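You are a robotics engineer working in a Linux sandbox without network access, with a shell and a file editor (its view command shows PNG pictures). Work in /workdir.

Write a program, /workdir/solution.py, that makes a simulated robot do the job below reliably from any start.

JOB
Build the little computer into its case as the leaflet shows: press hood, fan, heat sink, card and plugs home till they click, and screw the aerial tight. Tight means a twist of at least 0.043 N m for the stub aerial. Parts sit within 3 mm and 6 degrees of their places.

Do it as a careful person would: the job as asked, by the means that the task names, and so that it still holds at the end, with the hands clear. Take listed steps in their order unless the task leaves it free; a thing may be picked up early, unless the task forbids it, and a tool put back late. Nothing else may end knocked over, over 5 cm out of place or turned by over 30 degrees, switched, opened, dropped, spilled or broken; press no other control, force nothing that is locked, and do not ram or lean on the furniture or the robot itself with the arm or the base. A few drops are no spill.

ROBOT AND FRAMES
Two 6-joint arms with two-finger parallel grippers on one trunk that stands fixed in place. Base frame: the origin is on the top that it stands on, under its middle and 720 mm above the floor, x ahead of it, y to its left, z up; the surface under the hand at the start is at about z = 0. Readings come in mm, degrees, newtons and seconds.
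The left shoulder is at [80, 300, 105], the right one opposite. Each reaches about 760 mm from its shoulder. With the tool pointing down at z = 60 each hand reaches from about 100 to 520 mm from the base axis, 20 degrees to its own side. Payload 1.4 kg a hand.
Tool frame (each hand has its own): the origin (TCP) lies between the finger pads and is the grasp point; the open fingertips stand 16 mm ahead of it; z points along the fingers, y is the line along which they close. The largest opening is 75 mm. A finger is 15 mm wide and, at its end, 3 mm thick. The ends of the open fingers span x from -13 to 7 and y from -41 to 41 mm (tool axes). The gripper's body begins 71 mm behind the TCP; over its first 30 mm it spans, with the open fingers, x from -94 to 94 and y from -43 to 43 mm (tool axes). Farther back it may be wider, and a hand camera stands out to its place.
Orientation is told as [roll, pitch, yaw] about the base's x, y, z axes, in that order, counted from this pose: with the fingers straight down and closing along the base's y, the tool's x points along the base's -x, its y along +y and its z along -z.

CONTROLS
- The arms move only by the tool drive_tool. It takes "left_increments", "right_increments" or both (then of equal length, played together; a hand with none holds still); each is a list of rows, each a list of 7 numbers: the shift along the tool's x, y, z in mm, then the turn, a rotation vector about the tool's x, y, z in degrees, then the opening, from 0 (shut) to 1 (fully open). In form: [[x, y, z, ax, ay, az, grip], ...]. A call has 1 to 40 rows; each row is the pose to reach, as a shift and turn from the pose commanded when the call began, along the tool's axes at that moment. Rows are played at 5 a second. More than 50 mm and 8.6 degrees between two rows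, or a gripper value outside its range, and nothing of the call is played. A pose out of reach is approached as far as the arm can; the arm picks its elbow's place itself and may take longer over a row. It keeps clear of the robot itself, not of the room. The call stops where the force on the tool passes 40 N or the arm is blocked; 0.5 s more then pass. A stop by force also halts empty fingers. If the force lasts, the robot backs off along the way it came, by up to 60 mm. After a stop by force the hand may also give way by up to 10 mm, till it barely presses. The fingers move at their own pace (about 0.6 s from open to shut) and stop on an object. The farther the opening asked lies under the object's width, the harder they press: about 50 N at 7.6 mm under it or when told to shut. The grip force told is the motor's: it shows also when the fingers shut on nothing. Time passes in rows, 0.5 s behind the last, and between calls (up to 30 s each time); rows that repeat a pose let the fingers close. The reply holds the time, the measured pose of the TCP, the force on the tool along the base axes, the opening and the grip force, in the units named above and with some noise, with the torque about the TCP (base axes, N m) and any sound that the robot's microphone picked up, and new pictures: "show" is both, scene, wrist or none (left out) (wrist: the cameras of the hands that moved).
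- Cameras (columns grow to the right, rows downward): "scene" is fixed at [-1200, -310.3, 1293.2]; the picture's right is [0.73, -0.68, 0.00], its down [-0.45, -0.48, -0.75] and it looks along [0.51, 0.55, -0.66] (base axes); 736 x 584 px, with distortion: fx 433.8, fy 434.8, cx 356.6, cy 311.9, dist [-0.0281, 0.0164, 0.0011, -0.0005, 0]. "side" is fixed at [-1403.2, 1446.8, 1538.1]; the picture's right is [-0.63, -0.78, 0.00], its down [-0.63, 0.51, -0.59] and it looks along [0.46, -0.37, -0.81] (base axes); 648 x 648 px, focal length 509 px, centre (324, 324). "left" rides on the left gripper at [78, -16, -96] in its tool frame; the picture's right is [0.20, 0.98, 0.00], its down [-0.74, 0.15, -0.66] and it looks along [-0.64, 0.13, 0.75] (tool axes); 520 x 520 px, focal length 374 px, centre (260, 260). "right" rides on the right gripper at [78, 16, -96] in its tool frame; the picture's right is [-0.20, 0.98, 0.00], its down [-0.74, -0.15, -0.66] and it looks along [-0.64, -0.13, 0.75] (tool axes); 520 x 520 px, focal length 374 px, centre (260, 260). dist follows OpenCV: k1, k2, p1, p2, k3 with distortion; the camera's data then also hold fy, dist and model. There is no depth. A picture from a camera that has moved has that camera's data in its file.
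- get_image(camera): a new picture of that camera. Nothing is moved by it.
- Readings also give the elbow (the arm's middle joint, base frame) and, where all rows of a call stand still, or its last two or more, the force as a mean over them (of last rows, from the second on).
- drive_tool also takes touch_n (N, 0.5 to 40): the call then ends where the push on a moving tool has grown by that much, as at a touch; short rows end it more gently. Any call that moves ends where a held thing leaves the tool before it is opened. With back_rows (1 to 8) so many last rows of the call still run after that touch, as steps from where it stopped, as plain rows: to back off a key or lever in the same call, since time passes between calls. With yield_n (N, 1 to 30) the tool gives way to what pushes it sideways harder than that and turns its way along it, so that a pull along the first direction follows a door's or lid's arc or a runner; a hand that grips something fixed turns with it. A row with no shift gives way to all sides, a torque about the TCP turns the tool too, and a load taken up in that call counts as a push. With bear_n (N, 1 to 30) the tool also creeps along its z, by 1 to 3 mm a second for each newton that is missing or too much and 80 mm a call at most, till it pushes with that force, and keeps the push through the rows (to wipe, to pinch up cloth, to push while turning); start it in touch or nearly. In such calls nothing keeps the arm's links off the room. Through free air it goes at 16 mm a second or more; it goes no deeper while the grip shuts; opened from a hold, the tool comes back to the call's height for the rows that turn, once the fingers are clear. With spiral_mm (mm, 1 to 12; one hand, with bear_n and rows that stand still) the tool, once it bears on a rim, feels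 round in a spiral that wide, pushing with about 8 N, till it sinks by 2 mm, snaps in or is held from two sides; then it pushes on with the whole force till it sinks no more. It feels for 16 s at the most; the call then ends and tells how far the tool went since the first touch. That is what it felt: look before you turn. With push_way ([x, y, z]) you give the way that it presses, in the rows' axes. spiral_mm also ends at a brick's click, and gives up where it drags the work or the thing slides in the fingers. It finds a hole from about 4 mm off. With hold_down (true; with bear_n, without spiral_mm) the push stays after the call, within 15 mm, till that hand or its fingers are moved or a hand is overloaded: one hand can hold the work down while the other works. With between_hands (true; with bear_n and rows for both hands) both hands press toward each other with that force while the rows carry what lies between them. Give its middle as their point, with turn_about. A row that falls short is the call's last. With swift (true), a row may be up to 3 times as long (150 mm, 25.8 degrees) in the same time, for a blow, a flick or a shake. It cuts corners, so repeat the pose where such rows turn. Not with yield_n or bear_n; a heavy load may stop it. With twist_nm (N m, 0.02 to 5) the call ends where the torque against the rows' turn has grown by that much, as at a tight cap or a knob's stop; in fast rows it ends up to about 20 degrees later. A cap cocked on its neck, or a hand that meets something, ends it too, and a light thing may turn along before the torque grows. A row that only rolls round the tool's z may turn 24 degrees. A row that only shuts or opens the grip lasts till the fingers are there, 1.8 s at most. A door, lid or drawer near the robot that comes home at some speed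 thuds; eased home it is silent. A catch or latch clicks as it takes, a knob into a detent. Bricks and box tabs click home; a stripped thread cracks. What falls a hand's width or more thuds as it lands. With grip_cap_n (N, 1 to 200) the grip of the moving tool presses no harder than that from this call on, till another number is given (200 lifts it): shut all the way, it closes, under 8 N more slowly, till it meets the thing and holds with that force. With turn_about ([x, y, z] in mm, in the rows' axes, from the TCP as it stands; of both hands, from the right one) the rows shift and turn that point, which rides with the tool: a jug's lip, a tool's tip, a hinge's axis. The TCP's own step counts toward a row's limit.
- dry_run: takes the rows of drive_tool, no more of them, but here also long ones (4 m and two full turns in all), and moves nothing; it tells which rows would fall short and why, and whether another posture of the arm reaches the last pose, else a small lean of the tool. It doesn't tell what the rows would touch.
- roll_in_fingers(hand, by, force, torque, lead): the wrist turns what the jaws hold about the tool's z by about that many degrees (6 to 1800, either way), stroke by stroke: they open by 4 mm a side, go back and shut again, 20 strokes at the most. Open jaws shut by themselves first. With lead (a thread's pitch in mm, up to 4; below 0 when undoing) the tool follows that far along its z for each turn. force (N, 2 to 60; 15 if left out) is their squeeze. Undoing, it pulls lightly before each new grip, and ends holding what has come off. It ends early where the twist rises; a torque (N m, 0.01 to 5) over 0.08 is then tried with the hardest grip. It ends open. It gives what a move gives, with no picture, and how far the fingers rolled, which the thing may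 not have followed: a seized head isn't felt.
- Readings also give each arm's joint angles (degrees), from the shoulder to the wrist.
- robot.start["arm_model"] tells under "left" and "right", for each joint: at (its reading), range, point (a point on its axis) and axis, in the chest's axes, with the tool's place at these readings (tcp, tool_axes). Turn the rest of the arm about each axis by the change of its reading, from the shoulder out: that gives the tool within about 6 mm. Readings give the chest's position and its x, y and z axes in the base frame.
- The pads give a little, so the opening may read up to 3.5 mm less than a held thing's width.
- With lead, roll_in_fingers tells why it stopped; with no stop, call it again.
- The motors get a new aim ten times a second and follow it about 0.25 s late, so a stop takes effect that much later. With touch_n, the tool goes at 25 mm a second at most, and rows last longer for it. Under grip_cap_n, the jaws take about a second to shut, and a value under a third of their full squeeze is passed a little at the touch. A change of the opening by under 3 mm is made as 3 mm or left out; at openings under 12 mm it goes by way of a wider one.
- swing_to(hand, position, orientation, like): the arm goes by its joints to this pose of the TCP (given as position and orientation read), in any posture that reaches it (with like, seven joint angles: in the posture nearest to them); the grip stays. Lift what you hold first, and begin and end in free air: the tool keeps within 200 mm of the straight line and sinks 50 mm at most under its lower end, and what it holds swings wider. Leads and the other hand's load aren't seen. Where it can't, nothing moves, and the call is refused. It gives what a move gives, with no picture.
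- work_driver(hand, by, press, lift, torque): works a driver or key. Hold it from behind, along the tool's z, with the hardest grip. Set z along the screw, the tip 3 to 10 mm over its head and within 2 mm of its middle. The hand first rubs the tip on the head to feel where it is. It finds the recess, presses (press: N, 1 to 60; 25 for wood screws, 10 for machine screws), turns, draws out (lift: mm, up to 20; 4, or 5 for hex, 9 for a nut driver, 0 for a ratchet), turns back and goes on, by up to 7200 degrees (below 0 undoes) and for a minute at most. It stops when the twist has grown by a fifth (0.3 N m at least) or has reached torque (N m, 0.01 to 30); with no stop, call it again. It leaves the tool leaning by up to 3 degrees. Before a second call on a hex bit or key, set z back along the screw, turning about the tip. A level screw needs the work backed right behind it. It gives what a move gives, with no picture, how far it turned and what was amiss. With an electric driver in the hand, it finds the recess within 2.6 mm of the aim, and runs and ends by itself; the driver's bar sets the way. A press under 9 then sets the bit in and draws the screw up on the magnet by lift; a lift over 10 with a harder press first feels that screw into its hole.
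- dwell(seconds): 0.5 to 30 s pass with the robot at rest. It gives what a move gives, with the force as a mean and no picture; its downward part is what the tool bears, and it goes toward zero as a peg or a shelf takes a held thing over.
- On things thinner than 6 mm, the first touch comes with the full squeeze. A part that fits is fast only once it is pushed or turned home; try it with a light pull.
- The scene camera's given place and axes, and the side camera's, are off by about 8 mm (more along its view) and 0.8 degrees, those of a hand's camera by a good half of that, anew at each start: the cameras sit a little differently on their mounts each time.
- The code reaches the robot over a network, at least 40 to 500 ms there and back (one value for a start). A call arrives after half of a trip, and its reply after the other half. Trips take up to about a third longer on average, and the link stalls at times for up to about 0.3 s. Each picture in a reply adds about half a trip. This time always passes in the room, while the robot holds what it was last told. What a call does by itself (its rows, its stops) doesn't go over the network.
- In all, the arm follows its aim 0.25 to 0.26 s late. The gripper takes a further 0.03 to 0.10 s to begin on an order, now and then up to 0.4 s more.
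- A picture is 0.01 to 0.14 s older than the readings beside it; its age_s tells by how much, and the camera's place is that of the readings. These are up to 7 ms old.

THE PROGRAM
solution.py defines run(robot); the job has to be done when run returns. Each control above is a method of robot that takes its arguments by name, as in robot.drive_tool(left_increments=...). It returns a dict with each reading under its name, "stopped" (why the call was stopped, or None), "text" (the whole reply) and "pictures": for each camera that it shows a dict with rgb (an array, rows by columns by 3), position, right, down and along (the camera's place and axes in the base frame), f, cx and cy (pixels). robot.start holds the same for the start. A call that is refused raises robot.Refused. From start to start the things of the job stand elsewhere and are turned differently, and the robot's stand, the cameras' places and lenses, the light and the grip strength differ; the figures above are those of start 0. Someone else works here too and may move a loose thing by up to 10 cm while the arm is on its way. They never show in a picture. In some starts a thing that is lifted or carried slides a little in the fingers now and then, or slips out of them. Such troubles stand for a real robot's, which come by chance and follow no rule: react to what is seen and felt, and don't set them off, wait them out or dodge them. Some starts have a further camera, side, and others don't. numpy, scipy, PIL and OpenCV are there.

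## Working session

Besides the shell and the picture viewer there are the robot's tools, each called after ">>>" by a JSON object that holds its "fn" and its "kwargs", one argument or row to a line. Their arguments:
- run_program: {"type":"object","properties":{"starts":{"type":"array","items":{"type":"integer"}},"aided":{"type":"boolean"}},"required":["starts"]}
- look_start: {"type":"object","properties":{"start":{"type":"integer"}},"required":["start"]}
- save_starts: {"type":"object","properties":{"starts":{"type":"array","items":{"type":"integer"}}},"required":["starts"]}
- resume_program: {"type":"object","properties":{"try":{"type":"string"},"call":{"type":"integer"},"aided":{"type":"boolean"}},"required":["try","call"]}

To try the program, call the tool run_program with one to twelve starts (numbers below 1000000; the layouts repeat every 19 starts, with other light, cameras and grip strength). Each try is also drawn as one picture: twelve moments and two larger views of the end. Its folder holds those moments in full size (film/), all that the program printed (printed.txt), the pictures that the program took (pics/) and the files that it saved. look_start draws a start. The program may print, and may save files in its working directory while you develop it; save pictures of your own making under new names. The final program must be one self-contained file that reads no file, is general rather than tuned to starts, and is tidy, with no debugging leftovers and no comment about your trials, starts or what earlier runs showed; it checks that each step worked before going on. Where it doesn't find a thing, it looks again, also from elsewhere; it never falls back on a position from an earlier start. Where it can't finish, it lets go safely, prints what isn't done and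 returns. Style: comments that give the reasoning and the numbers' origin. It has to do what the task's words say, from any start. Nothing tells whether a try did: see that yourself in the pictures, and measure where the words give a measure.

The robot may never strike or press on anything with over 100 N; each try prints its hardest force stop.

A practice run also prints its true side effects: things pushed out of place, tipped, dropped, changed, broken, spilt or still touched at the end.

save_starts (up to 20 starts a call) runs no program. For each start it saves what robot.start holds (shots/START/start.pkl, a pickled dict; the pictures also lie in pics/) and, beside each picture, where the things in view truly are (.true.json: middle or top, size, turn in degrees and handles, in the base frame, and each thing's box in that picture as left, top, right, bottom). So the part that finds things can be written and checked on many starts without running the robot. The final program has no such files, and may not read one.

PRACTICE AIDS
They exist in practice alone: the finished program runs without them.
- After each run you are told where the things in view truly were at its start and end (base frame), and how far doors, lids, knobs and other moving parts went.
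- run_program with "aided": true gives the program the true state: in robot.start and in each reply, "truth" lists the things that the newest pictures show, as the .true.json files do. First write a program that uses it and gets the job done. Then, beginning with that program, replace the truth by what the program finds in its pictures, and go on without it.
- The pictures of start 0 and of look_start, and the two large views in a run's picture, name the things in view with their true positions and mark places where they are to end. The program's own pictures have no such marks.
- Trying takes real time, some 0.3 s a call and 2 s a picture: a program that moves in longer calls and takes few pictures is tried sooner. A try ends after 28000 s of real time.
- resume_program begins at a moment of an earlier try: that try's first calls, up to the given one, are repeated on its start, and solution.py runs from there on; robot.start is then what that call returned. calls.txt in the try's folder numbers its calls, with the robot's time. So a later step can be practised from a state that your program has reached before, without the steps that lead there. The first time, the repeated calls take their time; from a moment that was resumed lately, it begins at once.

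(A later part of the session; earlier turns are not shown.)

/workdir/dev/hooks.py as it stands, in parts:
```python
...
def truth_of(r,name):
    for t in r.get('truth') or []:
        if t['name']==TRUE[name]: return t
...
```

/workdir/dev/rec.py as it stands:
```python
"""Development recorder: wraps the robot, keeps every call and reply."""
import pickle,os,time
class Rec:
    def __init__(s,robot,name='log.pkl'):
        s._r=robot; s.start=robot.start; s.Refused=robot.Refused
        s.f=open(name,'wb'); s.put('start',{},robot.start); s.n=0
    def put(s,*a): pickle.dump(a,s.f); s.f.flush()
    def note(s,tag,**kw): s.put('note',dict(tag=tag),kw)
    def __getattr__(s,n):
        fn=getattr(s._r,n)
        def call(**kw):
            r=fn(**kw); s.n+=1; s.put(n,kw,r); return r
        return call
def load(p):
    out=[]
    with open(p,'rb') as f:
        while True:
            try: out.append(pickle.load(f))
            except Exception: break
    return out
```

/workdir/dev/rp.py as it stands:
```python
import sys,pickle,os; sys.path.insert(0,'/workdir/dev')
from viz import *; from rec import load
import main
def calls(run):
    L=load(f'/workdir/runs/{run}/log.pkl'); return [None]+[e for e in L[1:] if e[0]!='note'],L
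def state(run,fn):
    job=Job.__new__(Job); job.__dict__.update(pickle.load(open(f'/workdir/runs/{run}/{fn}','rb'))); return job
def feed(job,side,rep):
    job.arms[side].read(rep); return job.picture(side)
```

>>> {"fn": "run_program", "kwargs": {
  "starts": [200,201,202,203,204,205,206,207,208,209,210,211],
  "aided": true
}}

```text
start 200: the program ran to its end; ended at 1099 s after 1000 calls; force stops 0; side effects: pc receiver is still touched; picture: runs/027_start200/film.png
truly, at the start (base frame, mm): case base middle [251.0, 11.0, 12.0], turned 171.0 degrees; computer board middle [115.0, 165.0, 9.0], turned -136.0 degrees; heat sink middle [280.0, 165.0, 9.0], turned 5.0 degrees; servo card middle [165.0, -252.0, 13.0], turned 34.0 degrees; case hood middle [419.0, 186.0, 22.0], turned 85.0 degrees; cooling fan middle [192.0, -137.0, 8.0], turned 138.0 degrees; stub aerial middle [321.0, -173.0, 58.0], turned -85.0 degrees; trackball receiver middle [281.0, -175.0, 37.0], turned -85.0 degrees; memory stick middle [276.0, -119.0, 41.0], turned -85.0 degrees; trackball ball middle [283.0, -307.0, 25.0], turned -19.0 degrees; wrist rest middle [307.0, 380.0, 12.0], turned 0.0 degrees; small dish middle [283.0, -307.0, 11.0], turned -121.0 degrees; small dish middle [232.0, 295.0, 11.0], turned -90.0 degrees; key cap middle [347.0, 470.0, 8.0], turned -90.0 degrees; plug holder middle [298.0, -145.0, 11.0], turned -85.0 degrees; leaflet middle [552.0, -109.0, 118.0], turned -94.0 degrees
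truly, at the end (base frame, mm): case base middle [223.0, 134.0, 26.0], turned 174.0 degrees; computer board middle [223.0, 131.0, 43.0], turned 174.0 degrees; heat sink middle [242.0, 136.0, 47.0], turned 84.0 degrees; servo card middle [235.0, 109.0, 43.0], turned -5.0 degrees; case hood middle [222.0, 131.0, 46.0], turned 174.0 degrees; cooling fan middle [241.0, 133.0, 71.0], turned 174.0 degrees; stub aerial middle [196.0, 104.0, 85.0], turned 173.0 degrees; trackball receiver middle [201.0, 127.0, 64.0], turned -6.0 degrees; memory stick middle [271.0, -118.0, 40.0], turned -85.0 degrees; wrist rest middle [307.0, 380.0, 12.0], turned 0.0 degrees; small dish middle [232.0, 295.0, 11.0], turned -90.0 degrees; key switch middle [287.0, 485.0, 11.0], turned -90.0 degrees; switch board middle [222.0, 495.0, 7.0], turned -90.0 degrees; key cap middle [347.0, 470.0, 8.0], turned -90.0 degrees; key switch middle [287.0, 540.0, 11.0], turned -90.0 degrees; key cap middle [347.0, 535.0, 8.0], turned -90.0 degrees
plans l-0.4 l-5.7 r-8.1 r-5.6T l0.0 l0.0 l-5.0 r0.0 r-2.4 r-10.7 | retry | wide rece rece base base base base base base base base base base base base base | Trouble with the card: the right arm would fall short. Trouble with the receiver: the receiver sits 3.4 mm and 0.4 degrees off. Trouble with the receiver: the base is not where it was. Trouble with the receiver: the base is nowhere to be seen. Trouble with the receiver: the base is nowhere to be seen. Trouble with the receiver: the base is nowhere to be seen. Trouble with the receiver: the base is nowhere to be seen. Giving up: the receiver has failed six times. While clearing the hands: the right arm cannot reach [196. 119.  86.]. While clearing the hands: no free way for the right arm. Not done: the receiver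 is not in its place; the stick is not in its place.

start 201: the program ran to its end; ended at 647 s after 622 calls; force stops 0; side effects: none; picture: runs/027_start201/film.png
truly, at the start (base frame, mm): case base middle [335.0, -60.0, 12.0], turned -104.0 degrees; computer board middle [201.0, 185.0, 9.0], turned 132.0 degrees; heat sink middle [343.0, -186.0, 9.0], turned -29.0 degrees; servo card middle [188.0, 16.0, 13.0], turned -5.0 degrees; case hood middle [433.0, 284.0, 22.0], turned 34.0 degrees; cooling fan middle [218.0, -334.0, 8.0], turned -129.0 degrees; stub aerial middle [187.0, -178.0, 58.0], turned -111.0 degrees; trackball receiver middle [151.0, -161.0, 37.0], turned -111.0 degrees; memory stick middle [171.0, -109.0, 41.0], turned -111.0 degrees; trackball ball middle [384.0, -302.0, 25.0], turned 27.0 degrees; small dish middle [384.0, -302.0, 11.0], turned -75.0 degrees; wrist rest middle [307.0, 380.0, 12.0], turned 0.0 degrees; small dish middle [232.0, 295.0, 11.0], turned -90.0 degrees; key cap middle [347.0, 470.0, 8.0], turned -90.0 degrees; key switch middle [287.0, 485.0, 11.0], turned -90.0 degrees; resin ball middle [427.0, 535.0, 33.0], turned -90.0 degrees
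truly, at the end (base frame, mm): case base middle [335.0, -60.0, 12.0], turned -104.0 degrees; computer board middle [335.0, -60.0, 25.0], turned -103.0 degrees; heat sink middle [331.0, -41.0, 27.0], turned -13.0 degrees; servo card middle [357.0, -51.0, 31.0], turned -103.0 degrees; case hood middle [335.0, -60.0, 32.0], turned -104.0 degrees; cooling fan middle [332.0, -41.0, 56.0], turned -104.0 degrees; stub aerial middle [346.0, -90.0, 71.0], turned 107.0 degrees; trackball receiver middle [330.0, -82.0, 45.0], turned -104.0 degrees; memory stick middle [313.0, -78.0, 49.0], turned 78.0 degrees; wrist rest middle [307.0, 380.0, 12.0], turned 0.0 degrees; small dish middle [232.0, 295.0, 11.0], turned -90.0 degrees; trackball ball middle [384.0, -302.0, 25.0], turned 27.0 degrees; key switch middle [287.0, 485.0, 11.0], turned -90.0 degrees; small dish middle [384.0, -302.0, 11.0], turned -75.0 degrees; key cap middle [347.0, 470.0, 8.0], turned -90.0 degrees; switch board middle [222.0, 495.0, 7.0], turned -90.0 degrees
plans l-6.0 r-5.7 r0.0 l-4.0 r-5.0 r-0.2 r-15.9 l-16.2 r-8.1 | retry boar fan | wide hood | Trouble with the receiver: the receiver does not come to hang over its place. Done: all parts are in, and the aerial is tight.

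start 202: the program ran to its end; ended at 1081 s after 1537 calls; force stops 0; side effects: none; picture: runs/027_start202/film.png
truly, at the start (base frame, mm): case base middle [183.0, 33.0, 12.0], turned 178.0 degrees; computer board middle [34.0, 153.0, 9.0], turned 120.0 degrees; heat sink middle [334.0, 50.0, 9.0], turned -85.0 degrees; servo card middle [149.0, -291.0, 13.0], turned 51.0 degrees; case hood middle [326.0, 154.0, 22.0], turned -93.0 degrees; cooling fan middle [128.0, -94.0, 8.0], turned 126.0 degrees; stub aerial middle [291.0, -216.0, 58.0], turned -95.0 degrees; trackball receiver middle [251.0, -210.0, 37.0], turned -95.0 degrees; memory stick middle [256.0, -155.0, 41.0], turned -95.0 degrees; plug holder middle [273.0, -184.0, 11.0], turned -95.0 degrees; trackball ball middle [219.0, -317.0, 25.0], turned -13.0 degrees; small dish middle [219.0, -317.0, 11.0], turned -115.0 degrees; wrist rest middle [257.0, 430.0, 12.0], turned 0.0 degrees; leaflet middle [512.0, -95.0, 118.0], turned -86.0 degrees; small dish middle [182.0, 345.0, 11.0], turned -90.0 degrees; key cap middle [297.0, 520.0, 8.0], turned -90.0 degrees
truly, at the end (base frame, mm): case base middle [183.0, 33.0, 12.0], turned 178.0 degrees; computer board middle [184.0, 32.0, 25.0], turned 177.0 degrees; heat sink middle [202.0, 40.0, 27.0], turned -3.0 degrees; servo card middle [197.0, 13.0, 31.0], turned -3.0 degrees; case hood middle [183.0, 33.0, 32.0], turned 177.0 degrees; cooling fan middle [202.0, 40.0, 56.0], turned 177.0 degrees; stub aerial middle [157.0, 16.0, 71.0], turned 177.0 degrees; trackball receiver middle [162.0, 33.0, 45.0], turned -2.0 degrees; memory stick middle [163.0, 50.0, 49.0], turned -2.0 degrees; trackball ball middle [219.0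, -317.0, 25.0], turned -13.0 degrees; small dish middle [219.0, -317.0, 11.0], turned -115.0 degrees; wrist rest middle [257.0, 430.0, 12.0], turned 0.0 degrees; small dish middle [182.0, 345.0, 11.0], turned -90.0 degrees; key cap middle [297.0, 520.0, 8.0], turned -90.0 degrees; plug holder middle [275.0, -184.0, 11.0], turned -95.0 degrees; key switch middle [237.0, 535.0, 11.0], turned -90.0 degrees
plans l-11.0 r-7.0T r-14.1T r-22.0T l-0.0 l-5.7 r-12.9T l0.0 l0.0 r-5.0 r-1.3 r-4.1 r-5.6 | retry | wide stic | Trouble with the board: the left arm would fall short. Trouble with the board: the right arm would fall short. Trouble with the board: the right arm would fall short. Done: all parts are in, and the aerial is tight.

start 203: the program ran to its end; ended at 897 s after 923 calls; force stops 0; side effects: none; picture: runs/027_start203/film.png
truly, at the start (base frame, mm): case base middle [260.0, 138.0, 12.0], turned -93.0 degrees; computer board middle [104.0, 124.0, 9.0], turned 127.0 degrees; heat sink middle [89.0, -3.0, 9.0], turned -131.0 degrees; servo card middle [146.0, 258.0, 13.0], turned -12.0 degrees; case hood middle [408.0, 375.0, 22.0], turned 112.0 degrees; cooling fan middle [294.0, -1.0, 8.0], turned -7.0 degrees; stub aerial middle [235.0, -94.0, 58.0], turned -88.0 degrees; trackball receiver middle [195.0, -94.0, 37.0], turned -88.0 degrees; memory stick middle [193.0, -38.0, 41.0], turned -88.0 degrees; trackball ball middle [317.0, -227.0, 25.0], turned 45.0 degrees; small dish middle [317.0, -227.0, 11.0], turned -57.0 degrees; leaflet middle [473.0, 64.0, 118.0], turned -89.0 degrees; small dish middle [182.0, 445.0, 11.0], turned -90.0 degrees; wrist rest middle [257.0, 530.0, 12.0], turned 0.0 degrees; plug holder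 middle [214.0, -65.0, 11.0], turned -88.0 degrees; key cap middle [297.0, 620.0, 8.0], turned -90.0 degrees
truly, at the end (base frame, mm): case base middle [260.0, 138.0, 12.0], turned -93.0 degrees; computer board middle [259.0, 137.0, 25.0], turned -93.0 degrees; heat sink middle [252.0, 156.0, 27.0], turned 177.0 degrees; servo card middle [279.0, 150.0, 31.0], turned -93.0 degrees; case hood middle [260.0, 138.0, 32.0], turned -93.0 degrees; cooling fan middle [253.0, 156.0, 56.0], turned -3.0 degrees; stub aerial middle [276.0, 111.0, 71.0], turned 147.0 degrees; trackball receiver middle [258.0, 115.0, 45.0], turned -93.0 degrees; memory stick middle [241.0, 116.0, 49.0], turned -93.0 degrees; small dish middle [182.0, 445.0, 11.0], turned -90.0 degrees; trackball ball middle [317.0, -227.0, 25.0], turned 45.0 degrees; small dish middle [317.0, -227.0, 11.0], turned -57.0 degrees; wrist rest middle [257.0, 530.0, 12.0], turned 0.0 degrees; key cap middle [297.0, 620.0, 8.0], turned -90.0 degrees; key switch middle [237.0, 635.0, 11.0], turned -90.0 degrees; plug holder middle [213.0, -65.0, 11.0], turned -88.0 degrees
plans l-0.9 r-7.7T l-5.7 l-5.6T l0.0 l-2.4 l-5.0 l-1.6 r-7.4 r-8.0 l-8.1 | retry fan rece rece rece rece rece rece rece rece rece rece rece rece rece | wide rece stic | Trouble with the receiver: the receiver does not go in. Done: all parts are in, and the aerial is tight.

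start 204: the program ran to its end; ended at 1044 s after 884 calls; force stops 0; side effects: none; picture: runs/027_start204/film.png
truly, at the start (base frame, mm): case base middle [268.0, 28.0, 12.0], turned 98.0 degrees; computer board middle [126.0, 24.0, 9.0], turned 46.0 degrees; case hood middle [433.0, 323.0, 22.0], turned 70.0 degrees; stub aerial middle [237.0, -215.0, 58.0], turned -100.0 degrees; trackball receiver middle [198.0, -206.0, 37.0], turned -100.0 degrees; memory stick middle [207.0, -151.0, 41.0], turned -100.0 degrees; trackball ball middle [265.0, -320.0, 25.0], turned 50.0 degrees; small dish middle [265.0, -320.0, 11.0], turned -52.0 degrees; wrist rest middle [257.0, 430.0, 12.0], turned 0.0 degrees; plug holder middle [222.0, -182.0, 11.0], turned -100.0 degrees; small dish middle [182.0, 345.0, 11.0], turned -90.0 degrees; key cap middle [297.0, 520.0, 8.0], turned -90.0 degrees; leaflet middle [466.0, 17.0, 118.0], turned -89.0 degrees; resin ball middle [377.0, 585.0, 33.0], turned -90.0 degrees; ball rest middle [377.0, 585.0, 6.0], turned -90.0 degrees; key cap middle [297.0, 585.0, 8.0], turned -90.0 degrees
truly, at the end (base frame, mm): case base middle [268.0, 28.0, 12.0], turned 98.0 degrees; computer board middle [268.0, 27.0, 25.0], turned 98.0 degrees; case hood middle [268.0, 28.0, 32.0], turned 98.0 degrees; cooling fan middle [279.0, 11.0, 56.0], turned 98.0 degrees; stub aerial middle [246.0, 51.0, 71.0], turned 160.0 degrees; trackball receiver middle [265.0, 49.0, 45.0], turned -82.0 degrees; memory stick middle [282.0, 51.0, 49.0], turned -81.0 degrees; trackball ball middle [265.0, -320.0, 25.0], turned 50.0 degrees; small dish middle [265.0, -320.0, 11.0], turned -52.0 degrees; wrist rest middle [257.0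, 430.0, 12.0], turned 0.0 degrees; small dish middle [182.0, 345.0, 11.0], turned -90.0 degrees; key cap middle [297.0, 520.0, 8.0], turned -90.0 degrees; plug holder middle [221.0, -183.0, 11.0], turned -101.0 degrees; switch board middle [172.0, 545.0, 7.0], turned -90.0 degrees; key cap middle [297.0, 585.0, 8.0], turned -90.0 degrees; resin ball middle [377.0, 585.0, 33.0], turned -90.0 degrees
plans l-0.9 l-5.7 r-6.4 l-5.2 l-6.5T l0.0 l-5.0 r-3.4 r-3.5 r-6.8 r-5.6 r-12.5 | retry stic stic stic stic stic stic stic stic stic | wide base stic stic stic stic | Trouble with the card: the fingers do not get round the card. Trouble with the aerial: the aerial does not come to hang over its place. Trouble with the stick: the stick does not come to hang over its place. Done: all parts are in, and the aerial is tight.

start 205: the program ran to its end; ended at 602 s after 558 calls; force stops 0; side effects: none; picture: runs/027_start205/film.png
truly, at the start (base frame, mm): case base middle [338.0, -267.0, 12.0], turned -100.0 degrees; computer board middle [94.0, -101.0, 9.0], turned -136.0 degrees; heat sink middle [345.0, -384.0, 9.0], turned 60.0 degrees; servo card middle [341.0, -448.0, 13.0], turned 144.0 degrees; case hood middle [349.0, -32.0, 22.0], turned -69.0 degrees; cooling fan middle [210.0, -206.0, 8.0], turned -173.0 degrees; stub aerial middle [279.0, -473.0, 58.0], turned -91.0 degrees; trackball receiver middle [239.0, -470.0, 37.0], turned -91.0 degrees; memory stick middle [241.0, -414.0, 41.0], turned -91.0 degrees; resin ball middle [427.0, 335.0, 33.0], turned -90.0 degrees; trackball ball middle [149.0, -539.0, 25.0], turned 2.0 degrees; small dish middle [149.0, -539.0, 11.0], turned -100.0 degrees; ball rest middle [427.0, 335.0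, 6.0], turned -90.0 degrees; key cap middle [347.0, 270.0, 8.0], turned -90.0 degrees; key cap middle [347.0, 335.0, 8.0], turned -90.0 degrees; key switch middle [287.0, 285.0, 11.0], turned -90.0 degrees
truly, at the end (base frame, mm): case base middle [338.0, -267.0, 12.0], turned -100.0 degrees; computer board middle [339.0, -267.0, 25.0], turned -100.0 degrees; heat sink middle [334.0, -248.0, 27.0], turned -100.0 degrees; case hood middle [338.0, -267.0, 32.0], turned -100.0 degrees; cooling fan middle [333.0, -248.0, 56.0], turned 171.0 degrees; stub aerial middle [352.0, -296.0, 71.0], turned -100.0 degrees; trackball receiver middle [335.0, -289.0, 45.0], turned 79.0 degrees; memory stick middle [318.0, -286.0, 49.0], turned -101.0 degrees; key switch middle [287.0, 340.0, 11.0], turned -90.0 degrees; key switch middle [287.0, 285.0, 11.0], turned -90.0 degrees; switch board middle [222.0, 295.0, 7.0], turned -90.0 degrees; plug holder middle [260.0, -442.0, 11.0], turned -91.0 degrees; key cap middle [347.0, 335.0, 8.0], turned -90.0 degrees; key cap middle [347.0, 270.0, 8.0], turned -90.0 degrees; trackball base middle [311.0, 480.0, 36.0], turned -90.0 degrees; resin ball middle [427.0, 335.0, 33.0], turned -90.0 degrees
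plans r0.0 r-5.7 r-1.2 r0.0 r-5.0 r0.0 r-19.4 r-8.7 | retry card | wide | Done: all parts are in, and the aerial is tight.

start 206: the program ran to its end; ended at 255 s after 261 calls; force stops 0; side effects: none; picture: runs/027_start206/film.png
truly, at the start (base frame, mm): case base middle [309.0, 2.0, 12.0], turned -72.0 degrees; computer board middle [190.0, 149.0, 9.0], turned 154.0 degrees; heat sink middle [429.0, 179.0, 9.0], turned -139.0 degrees; servo card middle [304.0, -116.0, 13.0], turned 37.0 degrees; case hood middle [396.0, 311.0, 22.0], turned -173.0 degrees; cooling fan middle [388.0, -255.0, 8.0], turned 163.0 degrees; stub aerial middle [267.0, -200.0, 58.0], turned -90.0 degrees; trackball receiver middle [227.0, -197.0, 37.0], turned -90.0 degrees; memory stick middle [227.0, -141.0, 41.0], turned -90.0 degrees; wrist rest middle [307.0, 430.0, 12.0], turned 0.0 degrees; small dish middle [232.0, 345.0, 11.0], turned -90.0 degrees; plug holder middle [247.0, -170.0, 11.0], turned -90.0 degrees; trackball ball middle [177.0, -280.0, 25.0], turned 9.0 degrees; small dish middle [177.0, -280.0, 11.0], turned -93.0 degrees; key cap middle [347.0, 520.0, 8.0], turned -90.0 degrees; leaflet middle [575.0, -88.0, 118.0], turned -86.0 degrees
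truly, at the end (base frame, mm): case base middle [309.0, 3.0, 12.0], turned -72.0 degrees; computer board middle [310.0, 3.0, 25.0], turned -72.0 degrees; heat sink middle [297.0, 17.0, 27.0], turned 108.0 degrees; servo card middle [323.0, 22.0, 30.0], turned 108.0 degrees; case hood middle [400.0, 310.0, 22.0], turned -179.0 degrees; cooling fan middle [388.0, -255.0, 8.0], turned 163.0 degrees; stub aerial middle [267.0, -200.0, 58.0], turned -90.0 degrees; trackball receiver middle [227.0, -197.0, 37.0], turned -90.0 degrees; memory stick middle [227.0, -141.0, 41.0], turned -90.0 degrees; wrist rest middle [307.0, 430.0, 12.0], turned 0.0 degrees; trackball ball middle [177.0, -280.0, 25.0], turned 9.0 degrees; small dish middle [232.0, 345.0, 11.0], turned -90.0 degrees; small dish middle [177.0, -280.0, 11.0], turned -93.0 degrees; key cap middle [347.0, 520.0, 8.0], turned -90.0 degrees; plug holder middle [247.0, -170.0, 11.0], turned -90.0 degrees; resin ball middle [427.0, 585.0, 33.0], turned -90.0 degrees
plans l0.0 l-5.7 r-2.3 l-1.1T | retry | wide | Trouble with the hood: the left arm was stopped: stopped in row 6 (left hand): the held thing left the tool; the commanded pose is now the measured on Giving up: stopped for development

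start 207: the program ran to its end; ended at 665 s after 579 calls; force stops 0; side effects: none; picture: runs/027_start207/film.png
truly, at the start (base frame, mm): case base middle [319.0, 64.0, 12.0], turned -94.0 degrees; computer board middle [303.0, 258.0, 9.0], turned -99.0 degrees; heat sink middle [375.0, 227.0, 9.0], turned -37.0 degrees; servo card middle [162.0, 171.0, 13.0], turned -101.0 degrees; case hood middle [460.0, 301.0, 22.0], turned -168.0 degrees; cooling fan middle [217.0, 49.0, 8.0], turned -46.0 degrees; stub aerial middle [277.0, -163.0, 58.0], turned -76.0 degrees; trackball receiver middle [238.0, -171.0, 37.0], turned -76.0 degrees; memory stick middle [224.0, -116.0, 41.0], turned -76.0 degrees; trackball ball middle [208.0, -263.0, 25.0], turned 3.0 degrees; small dish middle [232.0, 395.0, 11.0], turned -90.0 degrees; small dish middle [208.0, -263.0, 11.0], turned -99.0 degrees; wrist rest middle [307.0, 480.0, 12.0], turned 0.0 degrees; plug holder middle [251.0, -139.0, 11.0], turned -76.0 degrees; leaflet middle [559.0, -42.0, 118.0], turned -79.0 degrees; key cap middle [347.0, 570.0, 8.0], turned -90.0 degrees
truly, at the end (base frame, mm): case base middle [319.0, 64.0, 12.0], turned -94.0 degrees; computer board middle [319.0, 64.0, 25.0], turned -94.0 degrees; heat sink middle [313.0, 83.0, 27.0], turned 176.0 degrees; case hood middle [319.0, 64.0, 32.0], turned -94.0 degrees; cooling fan middle [312.0, 82.0, 56.0], turned -94.0 degrees; stub aerial middle [335.0, 37.0, 71.0], turned -124.0 degrees; trackball receiver middle [318.0, 42.0, 45.0], turned 85.0 degrees; memory stick middle [301.0, 43.0, 49.0], turned 85.0 degrees; small dish middle [232.0, 395.0, 11.0], turned -90.0 degrees; trackball ball middle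 [208.0, -263.0, 25.0], turned 3.0 degrees; small dish middle [208.0, -263.0, 11.0], turned -99.0 degrees; wrist rest middle [307.0, 480.0, 12.0], turned 0.0 degrees; plug holder middle [252.0, -138.0, 11.0], turned -77.0 degrees; key cap middle [347.0, 570.0, 8.0], turned -90.0 degrees; switch board middle [222.0, 595.0, 7.0], turned -90.0 degrees; key cap middle [347.0, 635.0, 8.0], turned -90.0 degrees
plans l0.0 l-5.7 l0.0 l0.0T l0.0 l-5.0 r-4.0 r-7.6 r-4.9 | retry heat rece | wide hold | Done: all parts are in, and the aerial is tight.

start 208: the program ran to its end; ended at 985 s after 849 calls; force stops 0; side effects: none; picture: runs/027_start208/film.png
truly, at the start (base frame, mm): case base middle [258.0, -10.0, 12.0], turned -174.0 degrees; computer board middle [101.0, 115.0, 9.0], turned 54.0 degrees; heat sink middle [137.0, -121.0, 9.0], turned -17.0 degrees; servo card middle [271.0, -294.0, 13.0], turned -169.0 degrees; case hood middle [335.0, 210.0, 22.0], turned -40.0 degrees; cooling fan middle [210.0, -189.0, 8.0], turned 139.0 degrees; stub aerial middle [335.0, -192.0, 58.0], turned -83.0 degrees; trackball receiver middle [295.0, -195.0, 37.0], turned -83.0 degrees; memory stick middle [288.0, -139.0, 41.0], turned -83.0 degrees; wrist rest middle [257.0, 330.0, 12.0], turned 0.0 degrees; key cap middle [297.0, 420.0, 8.0], turned -90.0 degrees; plug holder middle [311.0, -164.0, 11.0], turned -83.0 degrees; leaflet middle [534.0, -153.0, 118.0], turned -97.0 degrees; resin ball middle [377.0, 485.0, 33.0], turned -90.0 degrees; ball rest middle [377.0, 485.0, 6.0], turned -90.0 degrees; trackball ball middle [217.0, -385.0, 25.0], turned 31.0 degrees
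truly, at the end (base frame, mm): case base middle [258.0, -10.0, 12.0], turned -174.0 degrees; computer board middle [257.0, -10.0, 25.0], turned -174.0 degrees; heat sink middle [274.0, 0.0, 27.0], turned 96.0 degrees; servo card middle [273.0, -27.0, 31.0], turned -174.0 degrees; case hood middle [258.0, -10.0, 32.0], turned -174.0 degrees; cooling fan middle [275.0, 0.0, 56.0], turned -174.0 degrees; stub aerial middle [233.0, -31.0, 71.0], turned 156.0 degrees; trackball receiver middle [235.0, -12.0, 45.0], turned 6.0 degrees; memory stick middle [233.0, 5.0, 49.0], turned 7.0 degrees; trackball ball middle [217.0, -385.0, 25.0], turned 31.0 degrees; wrist rest middle [257.0, 330.0, 12.0], turned 0.0 degrees; small dish middle [217.0, -385.0, 11.0], turned -71.0 degrees; key cap middle [297.0, 420.0, 8.0], turned -90.0 degrees; key switch middle [237.0, 435.0, 11.0], turned -90.0 degrees; small dish middle [182.0, 245.0, 11.0], turned -90.0 degrees; switch board middle [172.0, 445.0, 7.0], turned -90.0 degrees
plans l0.0 l-5.7 r-1.2 l-2.5 l-2.3 l-2.2 l-2.3 l-2.2 l-2.2 r-5.0 r0.0 r-1.5 r-5.5 | retry rece rece rece rece | wide base rece rece | Trouble with the hood: the base is not where it was. Trouble with the hood: the base is not where it was. Trouble with the hood: the base is not where it was. Trouble with the hood: the base is not where it was. Trouble with the hood: the base is not where it was. Done: all parts are in, and the aerial is tight.

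start 209: the program ran to its end; ended at 761 s after 566 calls; force stops 0; side effects: none; picture: runs/027_start209/film.png
truly, at the start (base frame, mm): case base middle [347.0, 18.0, 12.0], turned -91.0 degrees; computer board middle [77.0, 140.0, 9.0], turned 129.0 degrees; heat sink middle [415.0, 247.0, 9.0], turned -121.0 degrees; servo card middle [214.0, 29.0, 13.0], turned 20.0 degrees; case hood middle [297.0, 203.0, 22.0], turned 93.0 degrees; cooling fan middle [159.0, -54.0, 8.0], turned -70.0 degrees; stub aerial middle [311.0, -218.0, 58.0], turned -99.0 degrees; trackball receiver middle [272.0, -209.0, 37.0], turned -99.0 degrees; memory stick middle [281.0, -154.0, 41.0], turned -99.0 degrees; wrist rest middle [307.0, 430.0, 12.0], turned 0.0 degrees; plug holder middle [296.0, -185.0, 11.0], turned -99.0 degrees; small dish middle [232.0, 345.0, 11.0], turned -90.0 degrees; trackball ball middle [221.0, -330.0, 25.0], turned 10.0 degrees; small dish middle [221.0, -330.0, 11.0], turned -92.0 degrees; leaflet middle [533.0, -109.0, 118.0], turned -90.0 degrees; key cap middle [347.0, 520.0, 8.0], turned -90.0 degrees
truly, at the end (base frame, mm): case base middle [346.0, 18.0, 12.0], turned -90.0 degrees; computer board middle [346.0, 17.0, 25.0], turned -90.0 degrees; heat sink middle [338.0, 35.0, 27.0], turned -90.0 degrees; servo card middle [365.0, 31.0, 31.0], turned 89.0 degrees; case hood middle [346.0, 18.0, 32.0], turned -90.0 degrees; cooling fan middle [338.0, 36.0, 56.0], turned -90.0 degrees; stub aerial middle [363.0, -9.0, 71.0], turned -150.0 degrees; trackball receiver middle [345.0, -5.0, 45.0], turned -91.0 degrees; memory stick middle [328.0, -5.0, 49.0], turned -90.0 degrees; trackball ball middle [221.0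, -330.0, 25.0], turned 10.0 degrees; small dish middle [232.0, 345.0, 11.0], turned -90.0 degrees; small dish middle [221.0, -330.0, 11.0], turned -92.0 degrees; wrist rest middle [307.0, 430.0, 12.0], turned 0.0 degrees; plug holder middle [297.0, -184.0, 11.0], turned -99.0 degrees; key cap middle [347.0, 520.0, 8.0], turned -90.0 degrees; switch board middle [222.0, 545.0, 7.0], turned -90.0 degrees
plans l-0.9 l-5.7 l0.0 l-1.2 l-5.0 r-4.0 r-17.1 r-8.1 | retry boar boar heat | wide | Done: all parts are in, and the aerial is tight.

start 210: the program ran to its end; ended at 262 s after 261 calls; force stops 0; side effects: pc board is still touched; picture: runs/027_start210/film.png
truly, at the start (base frame, mm): case base middle [288.0, -62.0, 12.0], turned -103.0 degrees; computer board middle [90.0, 26.0, 9.0], turned -87.0 degrees; heat sink middle [249.0, 114.0, 9.0], turned 117.0 degrees; servo card middle [148.0, -135.0, 13.0], turned 64.0 degrees; case hood middle [355.0, 101.0, 22.0], turned 152.0 degrees; cooling fan middle [166.0, -46.0, 8.0], turned -168.0 degrees; stub aerial middle [243.0, -259.0, 58.0], turned -104.0 degrees; trackball receiver middle [204.0, -248.0, 37.0], turned -104.0 degrees; memory stick middle [218.0, -193.0, 41.0], turned -104.0 degrees; trackball ball middle [354.0, -361.0, 25.0], turned 16.0 degrees; small dish middle [354.0, -361.0, 11.0], turned -86.0 degrees; wrist rest middle [307.0, 380.0, 12.0], turned 0.0 degrees; small dish middle [232.0, 295.0, 11.0], turned -90.0 degrees; key cap middle [347.0, 470.0, 8.0], turned -90.0 degrees; plug holder middle [231.0, -225.0, 11.0], turned -104.0 degrees; key switch middle [287.0, 485.0, 11.0], turned -90.0 degrees
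truly, at the end (base frame, mm): case base middle [288.0, -62.0, 12.0], turned -103.0 degrees; computer board middle [96.0, 17.0, 31.0], turned 49.0 degrees; heat sink middle [249.0, 114.0, 9.0], turned 117.0 degrees; servo card middle [148.0, -135.0, 13.0], turned 64.0 degrees; case hood middle [355.0, 101.0, 22.0], turned 152.0 degrees; cooling fan middle [166.0, -46.0, 8.0], turned -168.0 degrees; stub aerial middle [243.0, -259.0, 58.0], turned -104.0 degrees; trackball receiver middle [204.0, -248.0, 37.0], turned -104.0 degrees; memory stick middle [218.0, -193.0, 41.0], turned -104.0 degrees; wrist rest middle [307.0, 380.0, 12.0], turned 0.0 degrees; small dish middle [232.0, 295.0, 11.0], turned -90.0 degrees; key switch middle [287.0, 485.0, 11.0], turned -90.0 degrees; switch board middle [222.0, 495.0, 7.0], turned -90.0 degrees; key cap middle [347.0, 470.0, 8.0], turned -90.0 degrees; key switch middle [287.0, 540.0, 11.0], turned -90.0 degrees; key cap middle [347.0, 535.0, 8.0], turned -90.0 degrees
plans r-4.5T r-0.0 r-5.1 | retry | wide | Trouble with the board: the board is not where it was. Trouble with the board: the board does not come to hang over its place. Trouble with the board: the right arm was stopped: stopped in row 8 (right hand): the held thing left the tool; the commanded pose is now the measured Giving up: stopped for development

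start 211: the program ran to its end; ended at 706 s after 577 calls; force stops 0; side effects: none; picture: runs/027_start211/film.png
truly, at the start (base frame, mm): case base middle [305.0, 17.0, 12.0], turned -1.0 degrees; computer board middle [170.0, 184.0, 9.0], turned -71.0 degrees; heat sink middle [117.0, 58.0, 9.0], turned -34.0 degrees; servo card middle [350.0, -176.0, 13.0], turned 155.0 degrees; case hood middle [450.0, 308.0, 22.0], turned 88.0 degrees; cooling fan middle [216.0, -222.0, 8.0], turned -62.0 degrees; stub aerial middle [255.0, -139.0, 58.0], turned -85.0 degrees; trackball receiver middle [215.0, -141.0, 37.0], turned -85.0 degrees; memory stick middle [210.0, -85.0, 41.0], turned -85.0 degrees; trackball ball middle [347.0, -312.0, 25.0], turned -2.0 degrees; small dish middle [347.0, -312.0, 11.0], turned -104.0 degrees; small dish middle [232.0, 395.0, 11.0], turned -90.0 degrees; wrist rest middle [307.0, 480.0, 12.0], turned 0.0 degrees; plug holder middle [233.0, -111.0, 11.0], turned -85.0 degrees; key cap middle [347.0, 570.0, 8.0], turned -90.0 degrees; leaflet middle [589.0, 7.0, 118.0], turned -96.0 degrees
truly, at the end (base frame, mm): case base middle [305.0, 17.0, 12.0], turned -1.0 degrees; computer board middle [305.0, 17.0, 25.0], turned -1.0 degrees; servo card middle [291.0, 36.0, 31.0], turned 179.0 degrees; case hood middle [305.0, 17.0, 32.0], turned -1.0 degrees; cooling fan middle [286.0, 9.0, 56.0], turned 89.0 degrees; stub aerial middle [331.0, 35.0, 71.0], turned -151.0 degrees; trackball receiver middle [327.0, 17.0, 45.0], turned -1.0 degrees; memory stick middle [326.0, 0.0, 49.0], turned 179.0 degrees; small dish middle [232.0, 395.0, 11.0], turned -90.0 degrees; trackball ball middle [347.0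, -312.0, 25.0], turned -2.0 degrees; small dish middle [347.0, -312.0, 11.0], turned -104.0 degrees; wrist rest middle [307.0, 480.0, 12.0], turned 0.0 degrees; key cap middle [347.0, 570.0, 8.0], turned -90.0 degrees; plug holder middle [233.0, -113.0, 11.0], turned -85.0 degrees; switch board middle [222.0, 595.0, 7.0], turned -90.0 degrees; key cap middle [347.0, 635.0, 8.0], turned -90.0 degrees
plans l0.0 l-5.7 l-5.7 r-0.4 l0.0 r-6.3 r-4.0 l-10.8 l-5.6 | retry aeri rece | wide | Trouble with the heat sink: the heat sink is not where it was. Done: all parts are in, and the aerial is tight.
```

```bash
cd /workdir/runs; grep -v '^   sight' 027_start200/verbose.txt | awk '/PLAN receiver/{p=1} p' | grep -v 'hover' | cut -c1-190 | head -75
```

```text
PLAN receiver right 18 0 board -2.4
   see 515 holder 0.68 px 1284 innov [-0.34  1.92 -0.82  0.18 -0.01  0.14] own [-0.01  0.1  -0.02 -0.01 -0.01  0.02] 0.22s 
   WIDE receiver
   see 515 receiver 0.77 px 282 innov [ -0.06  -1.54   2.8  -10.59   0.46   0.35] own [  0.1   -0.72   1.42 -10.11   0.44   0.34] 0.06s 
   see 518 holder 0.60 px 1358 innov [-0.13 -0.45 -0.27 -0.06 -0.07  0.15] own [-0.01 -0.02  0.    0.   -0.    0.  ] 0.26s 
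   see 518 receiver 0.74 px 301 innov [-0.19 -1.33  2.05 -0.71 -0.17 -0.12] own [-0.06 -0.5   0.79 -0.4  -0.09 -0.08] 0.07s 
   see 520 holder 0.59 px 1482 innov [ 0.12  0.26  0.47 -0.03  0.08 -0.03] own [-0.    0.04  0.   -0.01  0.    0.01] 0.24s 
   see 520 receiver 0.74 px 348 innov [ 0.08 -0.46  0.36 -0.38 -0.17 -0.3 ] own [ 0.05 -0.1   0.01 -0.15 -0.07 -0.19] 0.07s 
  down [-0.9  -1.19 -0.33 -0.15 -0.05 -0.09] [-0.07  0.14 -0.27  0.15 -0.08 -0.02] [0.1, -0.3, 2.4]
   see 521 receiver 0.77 px 271 innov [ 0.15 -0.16 -0.1  -0.29  0.35 -0.63] own [ 0.17 -0.17 -0.02 -0.2   0.27 -0.55] 0.07s 
   see 523 receiver 0.73 px 300 innov [-0.03  0.11 -0.42 -0.29  0.18  0.18] own [0. 0. 0. 0. 0. 0.] 0.10s 
  lifted 16.7 [-0.59 -1.08 -0.14 -0.26  0.12 -0.64] [-0.06  0.37  0.22 -0.07  0.05 -0.09]
STATE 523 rece_picked t 540.4 cpu 53.2
   see 526 base 0.71 px 732 innov [-1.01 -1.22  0.88  0.82  0.12 -0.21] own [-0.15 -0.56  0.06  0.08 -0.01 -0.03] 0.19s 
   see 526 board 0.40 px 644 innov [-0.22  0.66 -0.38 -0.11  0.2   0.28] own [0. 0. 0. 0. 0. 0.] 0.03s FAIL
   see 526 hood 0.64 px 1620 innov [-0.12  0.61  0.39 -0.6  -0.54  0.11] own [-0.01  0.02 -0.05 -0.05 -0.04  0.  ] 0.04s 
   see 526 receiver 0.70 px 251 innov [ 0.05  0.55 -0.96 -0.18  0.51  0.35] own [0. 0. 0. 0. 0. 0.] 0.06s 
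  offset receiver [-4.24  0.14 50.98  0.79  0.43 -0.44] ['board'] [ 0.45  0.37 -0.48  0.54 -0.04  0.23] [-0.8, -1.0, 1.2] 545.4
  miss [-5.21 -5.44  1.02 -5.53  2.31 -0.59]
   see 529 base 0.69 px 905 innov [ 1.39 -1.06  0.03  0.8  -0.3   0.05] own [-0.06 -0.31  0.02  0.04 -0.02  0.  ] 0.20s 
   see 529 board 0.37 px 657 innov [ 0.21  0.56 -0.26 -0.07  0.06  0.56] own [0. 0. 0. 0. 0. 0.] 0.03s FAIL
   see 529 hood 0.66 px 1762 innov [ 0.14  0.5   0.17 -0.44 -0.22  0.2 ] own [ 0.01  0.02 -0.05 -0.03 -0.03  0.01] 0.04s 
   see 529 receiver 0.70 px 219 innov [ 0.35 -0.18  0.12  0.1  -0.26  0.65] own [0. 0. 0. 0. 0. 0.] 0.05s 
  offset receiver [ 2.33  0.47 30.9   0.55 -0.24 -0.18] ['board'] [-0.15 -0.23 -0.38  0.1  -0.1  -0.1 ] [0.6, 0.4, 2.7] 547.9
  miss [ 1.67 -2.84  0.47 -2.56  0.72 -0.23]
   see 532 base 0.63 px 1045 innov [ 0.09  0.06  0.2   0.91 -0.31  0.07] own [-0.09 -0.17  0.02  0.03 -0.02 -0.01] 0.23s 
   see 532 board 0.33 px 767 innov [ 0.1   0.74 -0.11 -0.01  0.14  0.37] own [0. 0. 0. 0. 0. 0.] 0.03s FAIL
   see 532 hood 0.69 px 1864 innov [ 0.08  0.51  0.42 -0.52 -0.25  0.15] own [-0.    0.01 -0.03 -0.03 -0.03  0.  ] 0.04s 
   see 532 receiver 0.69 px 162 innov [ 0.28 -0.58  0.35 -0.25 -0.25  0.44] own [0. 0. 0. 0. 0. 0.] 0.06s 
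  offset receiver [ 0.81 -0.36 14.05  0.59 -0.23 -0.15] ['board'] [-0.16  0.06  0.23 -0.02  0.01 -0.07] [0.7, -0.5, 1.8] 550.4
  miss [ 0.69 -0.95  0.06  0.11 -0.08 -0.16]
   see 535 base 0.65 px 962 innov [ 0.07 -0.3  -0.18  0.69 -0.1  -0.04] own [-0.05 -0.1   0.01  0.02 -0.01 -0.01] 0.21s 
   see 535 board 0.35 px 769 innov [ 0.02  0.7  -0.14  0.09  0.31  0.48] own [0. 0. 0. 0. 0. 0.] 0.03s FAIL
   see 535 hood 0.67 px 1838 innov [ 0.07  0.44  0.31 -0.47 -0.1   0.09] own [-0.    0.01 -0.02 -0.03 -0.02  0.  ] 0.04s 
   see 535 receiver 0.70 px 164 innov [ 0.29 -0.38  0.15 -0.17 -0.17  0.28] own [0. 0. 0. 0. 0. 0.] 0.06s 
  offset receiver [ 1.01  1.68 16.76  0.92 -0.53 -0.15] ['board'] [ 0.05 -0.05 -0.24  0.03  0.25  0.21] [0.7, 1.0, 2.6] 552.9
  miss [ 0.79  0.61  0.11  0.02 -0.26 -0.16]
   see 538 base 0.59 px 968 innov [-0.24  0.   -0.15  0.56 -0.   -0.08] own [-0.03 -0.06  0.01  0.01 -0.   -0.01] 0.22s 
   see 538 board 0.34 px 735 innov [-0.07  0.76 -0.09 -0.04  0.26  0.29] own [0. 0. 0. 0. 0. 0.] 0.03s FAIL
   see 538 hood 0.69 px 1851 innov [-0.01  0.51  0.33 -0.44 -0.07  0.09] own [-0.01  0.01 -0.02 -0.02 -0.01  0.  ] 0.04s 
   see 538 receiver 0.59 px 165 innov [ 0.27 -0.1  -0.24 -0.14  0.01 -0.15] own [0. 0. 0. 0. 0. 0.] 0.06s 
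  offset receiver [-0.72  1.3  15.43  0.67 -0.2   0.28] ['board'] [ 0.15  0.1  -0.13  0.1   0.04 -0.09] [1.0, 0.5, 2.4] 555.4
  miss [-0.89  0.47  0.08 -0.02  0.01  0.26]
   see 541 base 0.64 px 1013 innov [ 0.21 -0.24 -0.02  0.63 -0.23  0.01] own [-0.05 -0.08  0.01  0.01 -0.01 -0.  ] 0.22s 
   see 541 board 0.36 px 730 innov [ 0.14  0.56 -0.23 -0.03  0.13  0.37] own [0. 0. 0. 0. 0. 0.] 0.03s FAIL
   see 541 hood 0.70 px 1839 innov [ 0.09  0.43  0.4  -0.46 -0.1   0.13] own [-0.    0.01 -0.02 -0.02 -0.01  0.  ] 0.04s 
   see 541 receiver 0.61 px 169 innov [ 0.33 -0.45  0.06 -0.3  -0.19  0.07] own [0. 0. 0. 0. 0. 0.] 0.05s 
  offset receiver [-0.08  0.05 14.14  0.4  -0.17  0.05] ['board'] [ 0.03  0.24 -0.02  0.13 -0.   -0.03] [0.0, -1.8, 1.2] 557.9
  miss [-0.2  -0.55  0.06 -0.1  -0.02  0.04]
   see 543 base 0.61 px 1087 innov [ 0.05 -0.13 -0.08  0.52 -0.2  -0.03] own [-0.03 -0.35  0.    0.02 -0.01 -0.05] 0.23s 
   see 543 board 0.31 px 714 innov [ 0.21  0.75 -0.34 -0.13  0.16  0.42] own [0. 0. 0. 0. 0. 0.] 0.03s FAIL
   see 543 hood 0.69 px 1856 innov [ 0.11  0.5   0.44 -0.47 -0.06  0.09] own [-0.    0.01 -0.02 -0.02 -0.01  0.  ] 0.04s 
   see 543 receiver 0.69 px 141 innov [ 0.02 -1.51  0.39 -1.68  0.17  0.01] own [ 0.08 -1.24  0.09 -1.42  0.05  0.02] 0.07s 
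  offset receiver [-0.2  -2.35  6.22 -2.    0.03 -0.13] ['board'] [ 0.03  0.24 -0.02  0.13 -0.   -0.03] [0.3, 0.3, 1.8] 560.3
  DIPPED receiver [0. 0.] [-0.2 -2.4  6.2 -2.   0.  -0.1]
   [547 drive_tool t=564.5] None ['heard: snap']
  press 20 [-1.2, -1.2, 21.6] [-0.1  0.3  0.3 -0.3 -0.1 -0.1]
  relaxed [1.7, 1.7, 1.9]
   see 549 base 0.63 px 1100 innov [-0.83  0.43  0.39  0.97 -0.63  0.02] own [-0.91 -0.92  0.02  0.06 -0.04 -0.03] 0.28s 
   see 549 board 0.36 px 722 innov [ 0.15  0.76 -0.26 -0.11  0.1   0.39] own [0. 0. 0. 0. 0. 0.] 0.03s FAIL
   see 549 hood 0.70 px 1867 innov [ 0.15  0.47  0.65 -0.72 -0.05  0.02] own [-0.    0.   -0.01 -0.03 -0.01  0.  ] 0.04s 
   see 549 receiver 0.67 px 108 innov [-0.02  0.03 -0.42 -0.16  0.22  0.15] own [-0.09 -0.21 -0.15 -0.31  0.23  0.14] 0.09s 
  offset receiver [-0.33 -2.14  2.04 -0.23 -0.32 -0.04] ['board'] [ 0.03  0.24 -0.02  0.13 -0.   -0.03] [1.7, 1.7, 1.9] 565.9
   see 552 base 0.64 px 1077 innov [-0.33  0.36  0.76  0.66 -0.32 -0.15] own [-0.21 -0.37  0.02  0.03 -0.01 -0.08] 0.23s 
   see 552 board 0.32 px 665 innov [ 0.09  0.77  0.07 -0.12  0.15  0.46] own [0. 0. 0. 0. 0. 0.] 0.03s FAIL
   see 552 hood 0.68 px 1808 innov [ 0.16  0.55  0.84 -0.56 -0.05  0.06] own [-0.    0.   -0.01 -0.02 -0.01  0.  ] 0.04s 
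   see 552 receiver 0.66 px 175 innov [-0.08 -0.32  1.04 -0.12  0.36  0.28] own [ 0.   -0.07  0.61 -0.11  0.31  0.27] 0.06s 
  offset receiver [-0.31 -2.17  2.54 -0.31 -0.04  0.25] ['board'] [-0.08  0.31  0.46 -0.08  0.02 -0.09] [-0.9, -2.0, -2.9] 569.8
Trouble with the receiver: the receiver sits 3.4 mm and 0.4 degrees off.
SWAY 0.7
PLAN receiver right 18 0 board -10.7
   see 568 base 0.72 px 844 innov [ 0.25 -0.59 -0.53  0.76 -0.28 -0.05] own [-0.1  -0.3   0.02  0.03 -0.   -0.05] 0.20s 
   see 568 board 0.30 px 554 innov [-0.19  0.49 -0.36 -0.07  0.03  0.19] own [0. 0. 0. 0. 0. 0.] 0.03s FAIL
   see 568 receiver 0.64 px 163 innov [-0.11 -0.75  1.03 -0.11  0.1   0.23] own [-0.04 -0.36  0.44 -0.06  0.01  0.22] 0.06s 
   see 571 base 0.70 px 1056 innov [ 1.16 -0.32 -0.13  0.84 -0.43  0.21] own [-0.05 -0.37  0.    0.03 -0.02 -0.  ] 0.22s 
```

```bash
cd /workdir; cat > dev/ovs.py <<'E'
import sys,cv2,numpy as np
run=sys.argv[1]; ims=[cv2.imread(f'/workdir/runs/{run}/ov/{int(n):03d}.jpg') for n in sys.argv[2:]]
ims=[np.pad(i,((0,max(760-i.shape[0],0)),(0,max(760-i.shape[1],0)),(0,0)))[:760,:760] for i in ims]
while len(ims)%2: ims.append(ims[0]*0)
cv2.imwrite('/tmp/a.png',np.vstack([np.hstack(ims[i:i+2]) for i in range(0,len(ims),2)]))
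E
python dev/ovs.py 027_start200 515 521 541 552; cat > dev/_t.py <<'E'
from rp import *
from hooks import truth_of
C,L=calls('027_start200')
for n in (515,521,523,541,549,552):
    r=C[n][2]
    print(n,[(k,t and (t['centre'],t['yaw'],t['tilt'])) for k in ('base','board','hood','receiver') for t in [truth_of(r,k)]])
E
cd dev; python _t.py
```

```text
515 [('base', ([251.0, 11.0, 12.0], 171.0, 0)), ('board', ([251.0, 11.0, 25.0], 171.0, 0)), ('hood', ([251.0, 11.0, 32.0], 171.0, 0)), ('receiver', ([285.0, -174.0, 36.0], -85.0, 12))]
521 [('base', ([251.0, 11.0, 12.0], 171.0, 0)), ('board', ([251.0, 11.0, 25.0], 171.0, 0)), ('hood', ([251.0, 11.0, 32.0], 171.0, 0)), ('receiver', ([285.0, -175.0, 36.0], -85.0, 12))]
523 [('base', ([251.0, 11.0, 12.0], 171.0, 0)), ('board', ([251.0, 11.0, 25.0], 171.0, 0)), ('hood', ([251.0, 11.0, 32.0], 171.0, 0)), ('receiver', ([284.0, -175.0, 58.0], -85.0, 12))]
541 [('base', ([251.0, 11.0, 12.0], 171.0, 0)), ('board', ([251.0, 11.0, 25.0], 171.0, 0)), ('hood', ([251.0, 11.0, 32.0], 171.0, 0)), ('receiver', ([230.0, 15.0, 57.0], -9.0, 1))]
549 [('base', ([251.0, 11.0, 12.0], 171.0, 0)), ('board', ([251.0, 11.0, 25.0], 171.0, 0)), ('hood', ([251.0, 11.0, 32.0], 171.0, 0)), ('receiver', ([229.0, 14.0, 45.0], -9.0, 0))]
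552 [('base', ([251.0, 11.0, 12.0], 171.0, 0)), ('board', ([251.0, 11.0, 25.0], 171.0, 0)), ('hood', ([251.0, 11.0, 32.0], 171.0, 0)), ('receiver', ([229.0, 14.0, 45.0], -9.0, 0))]
```

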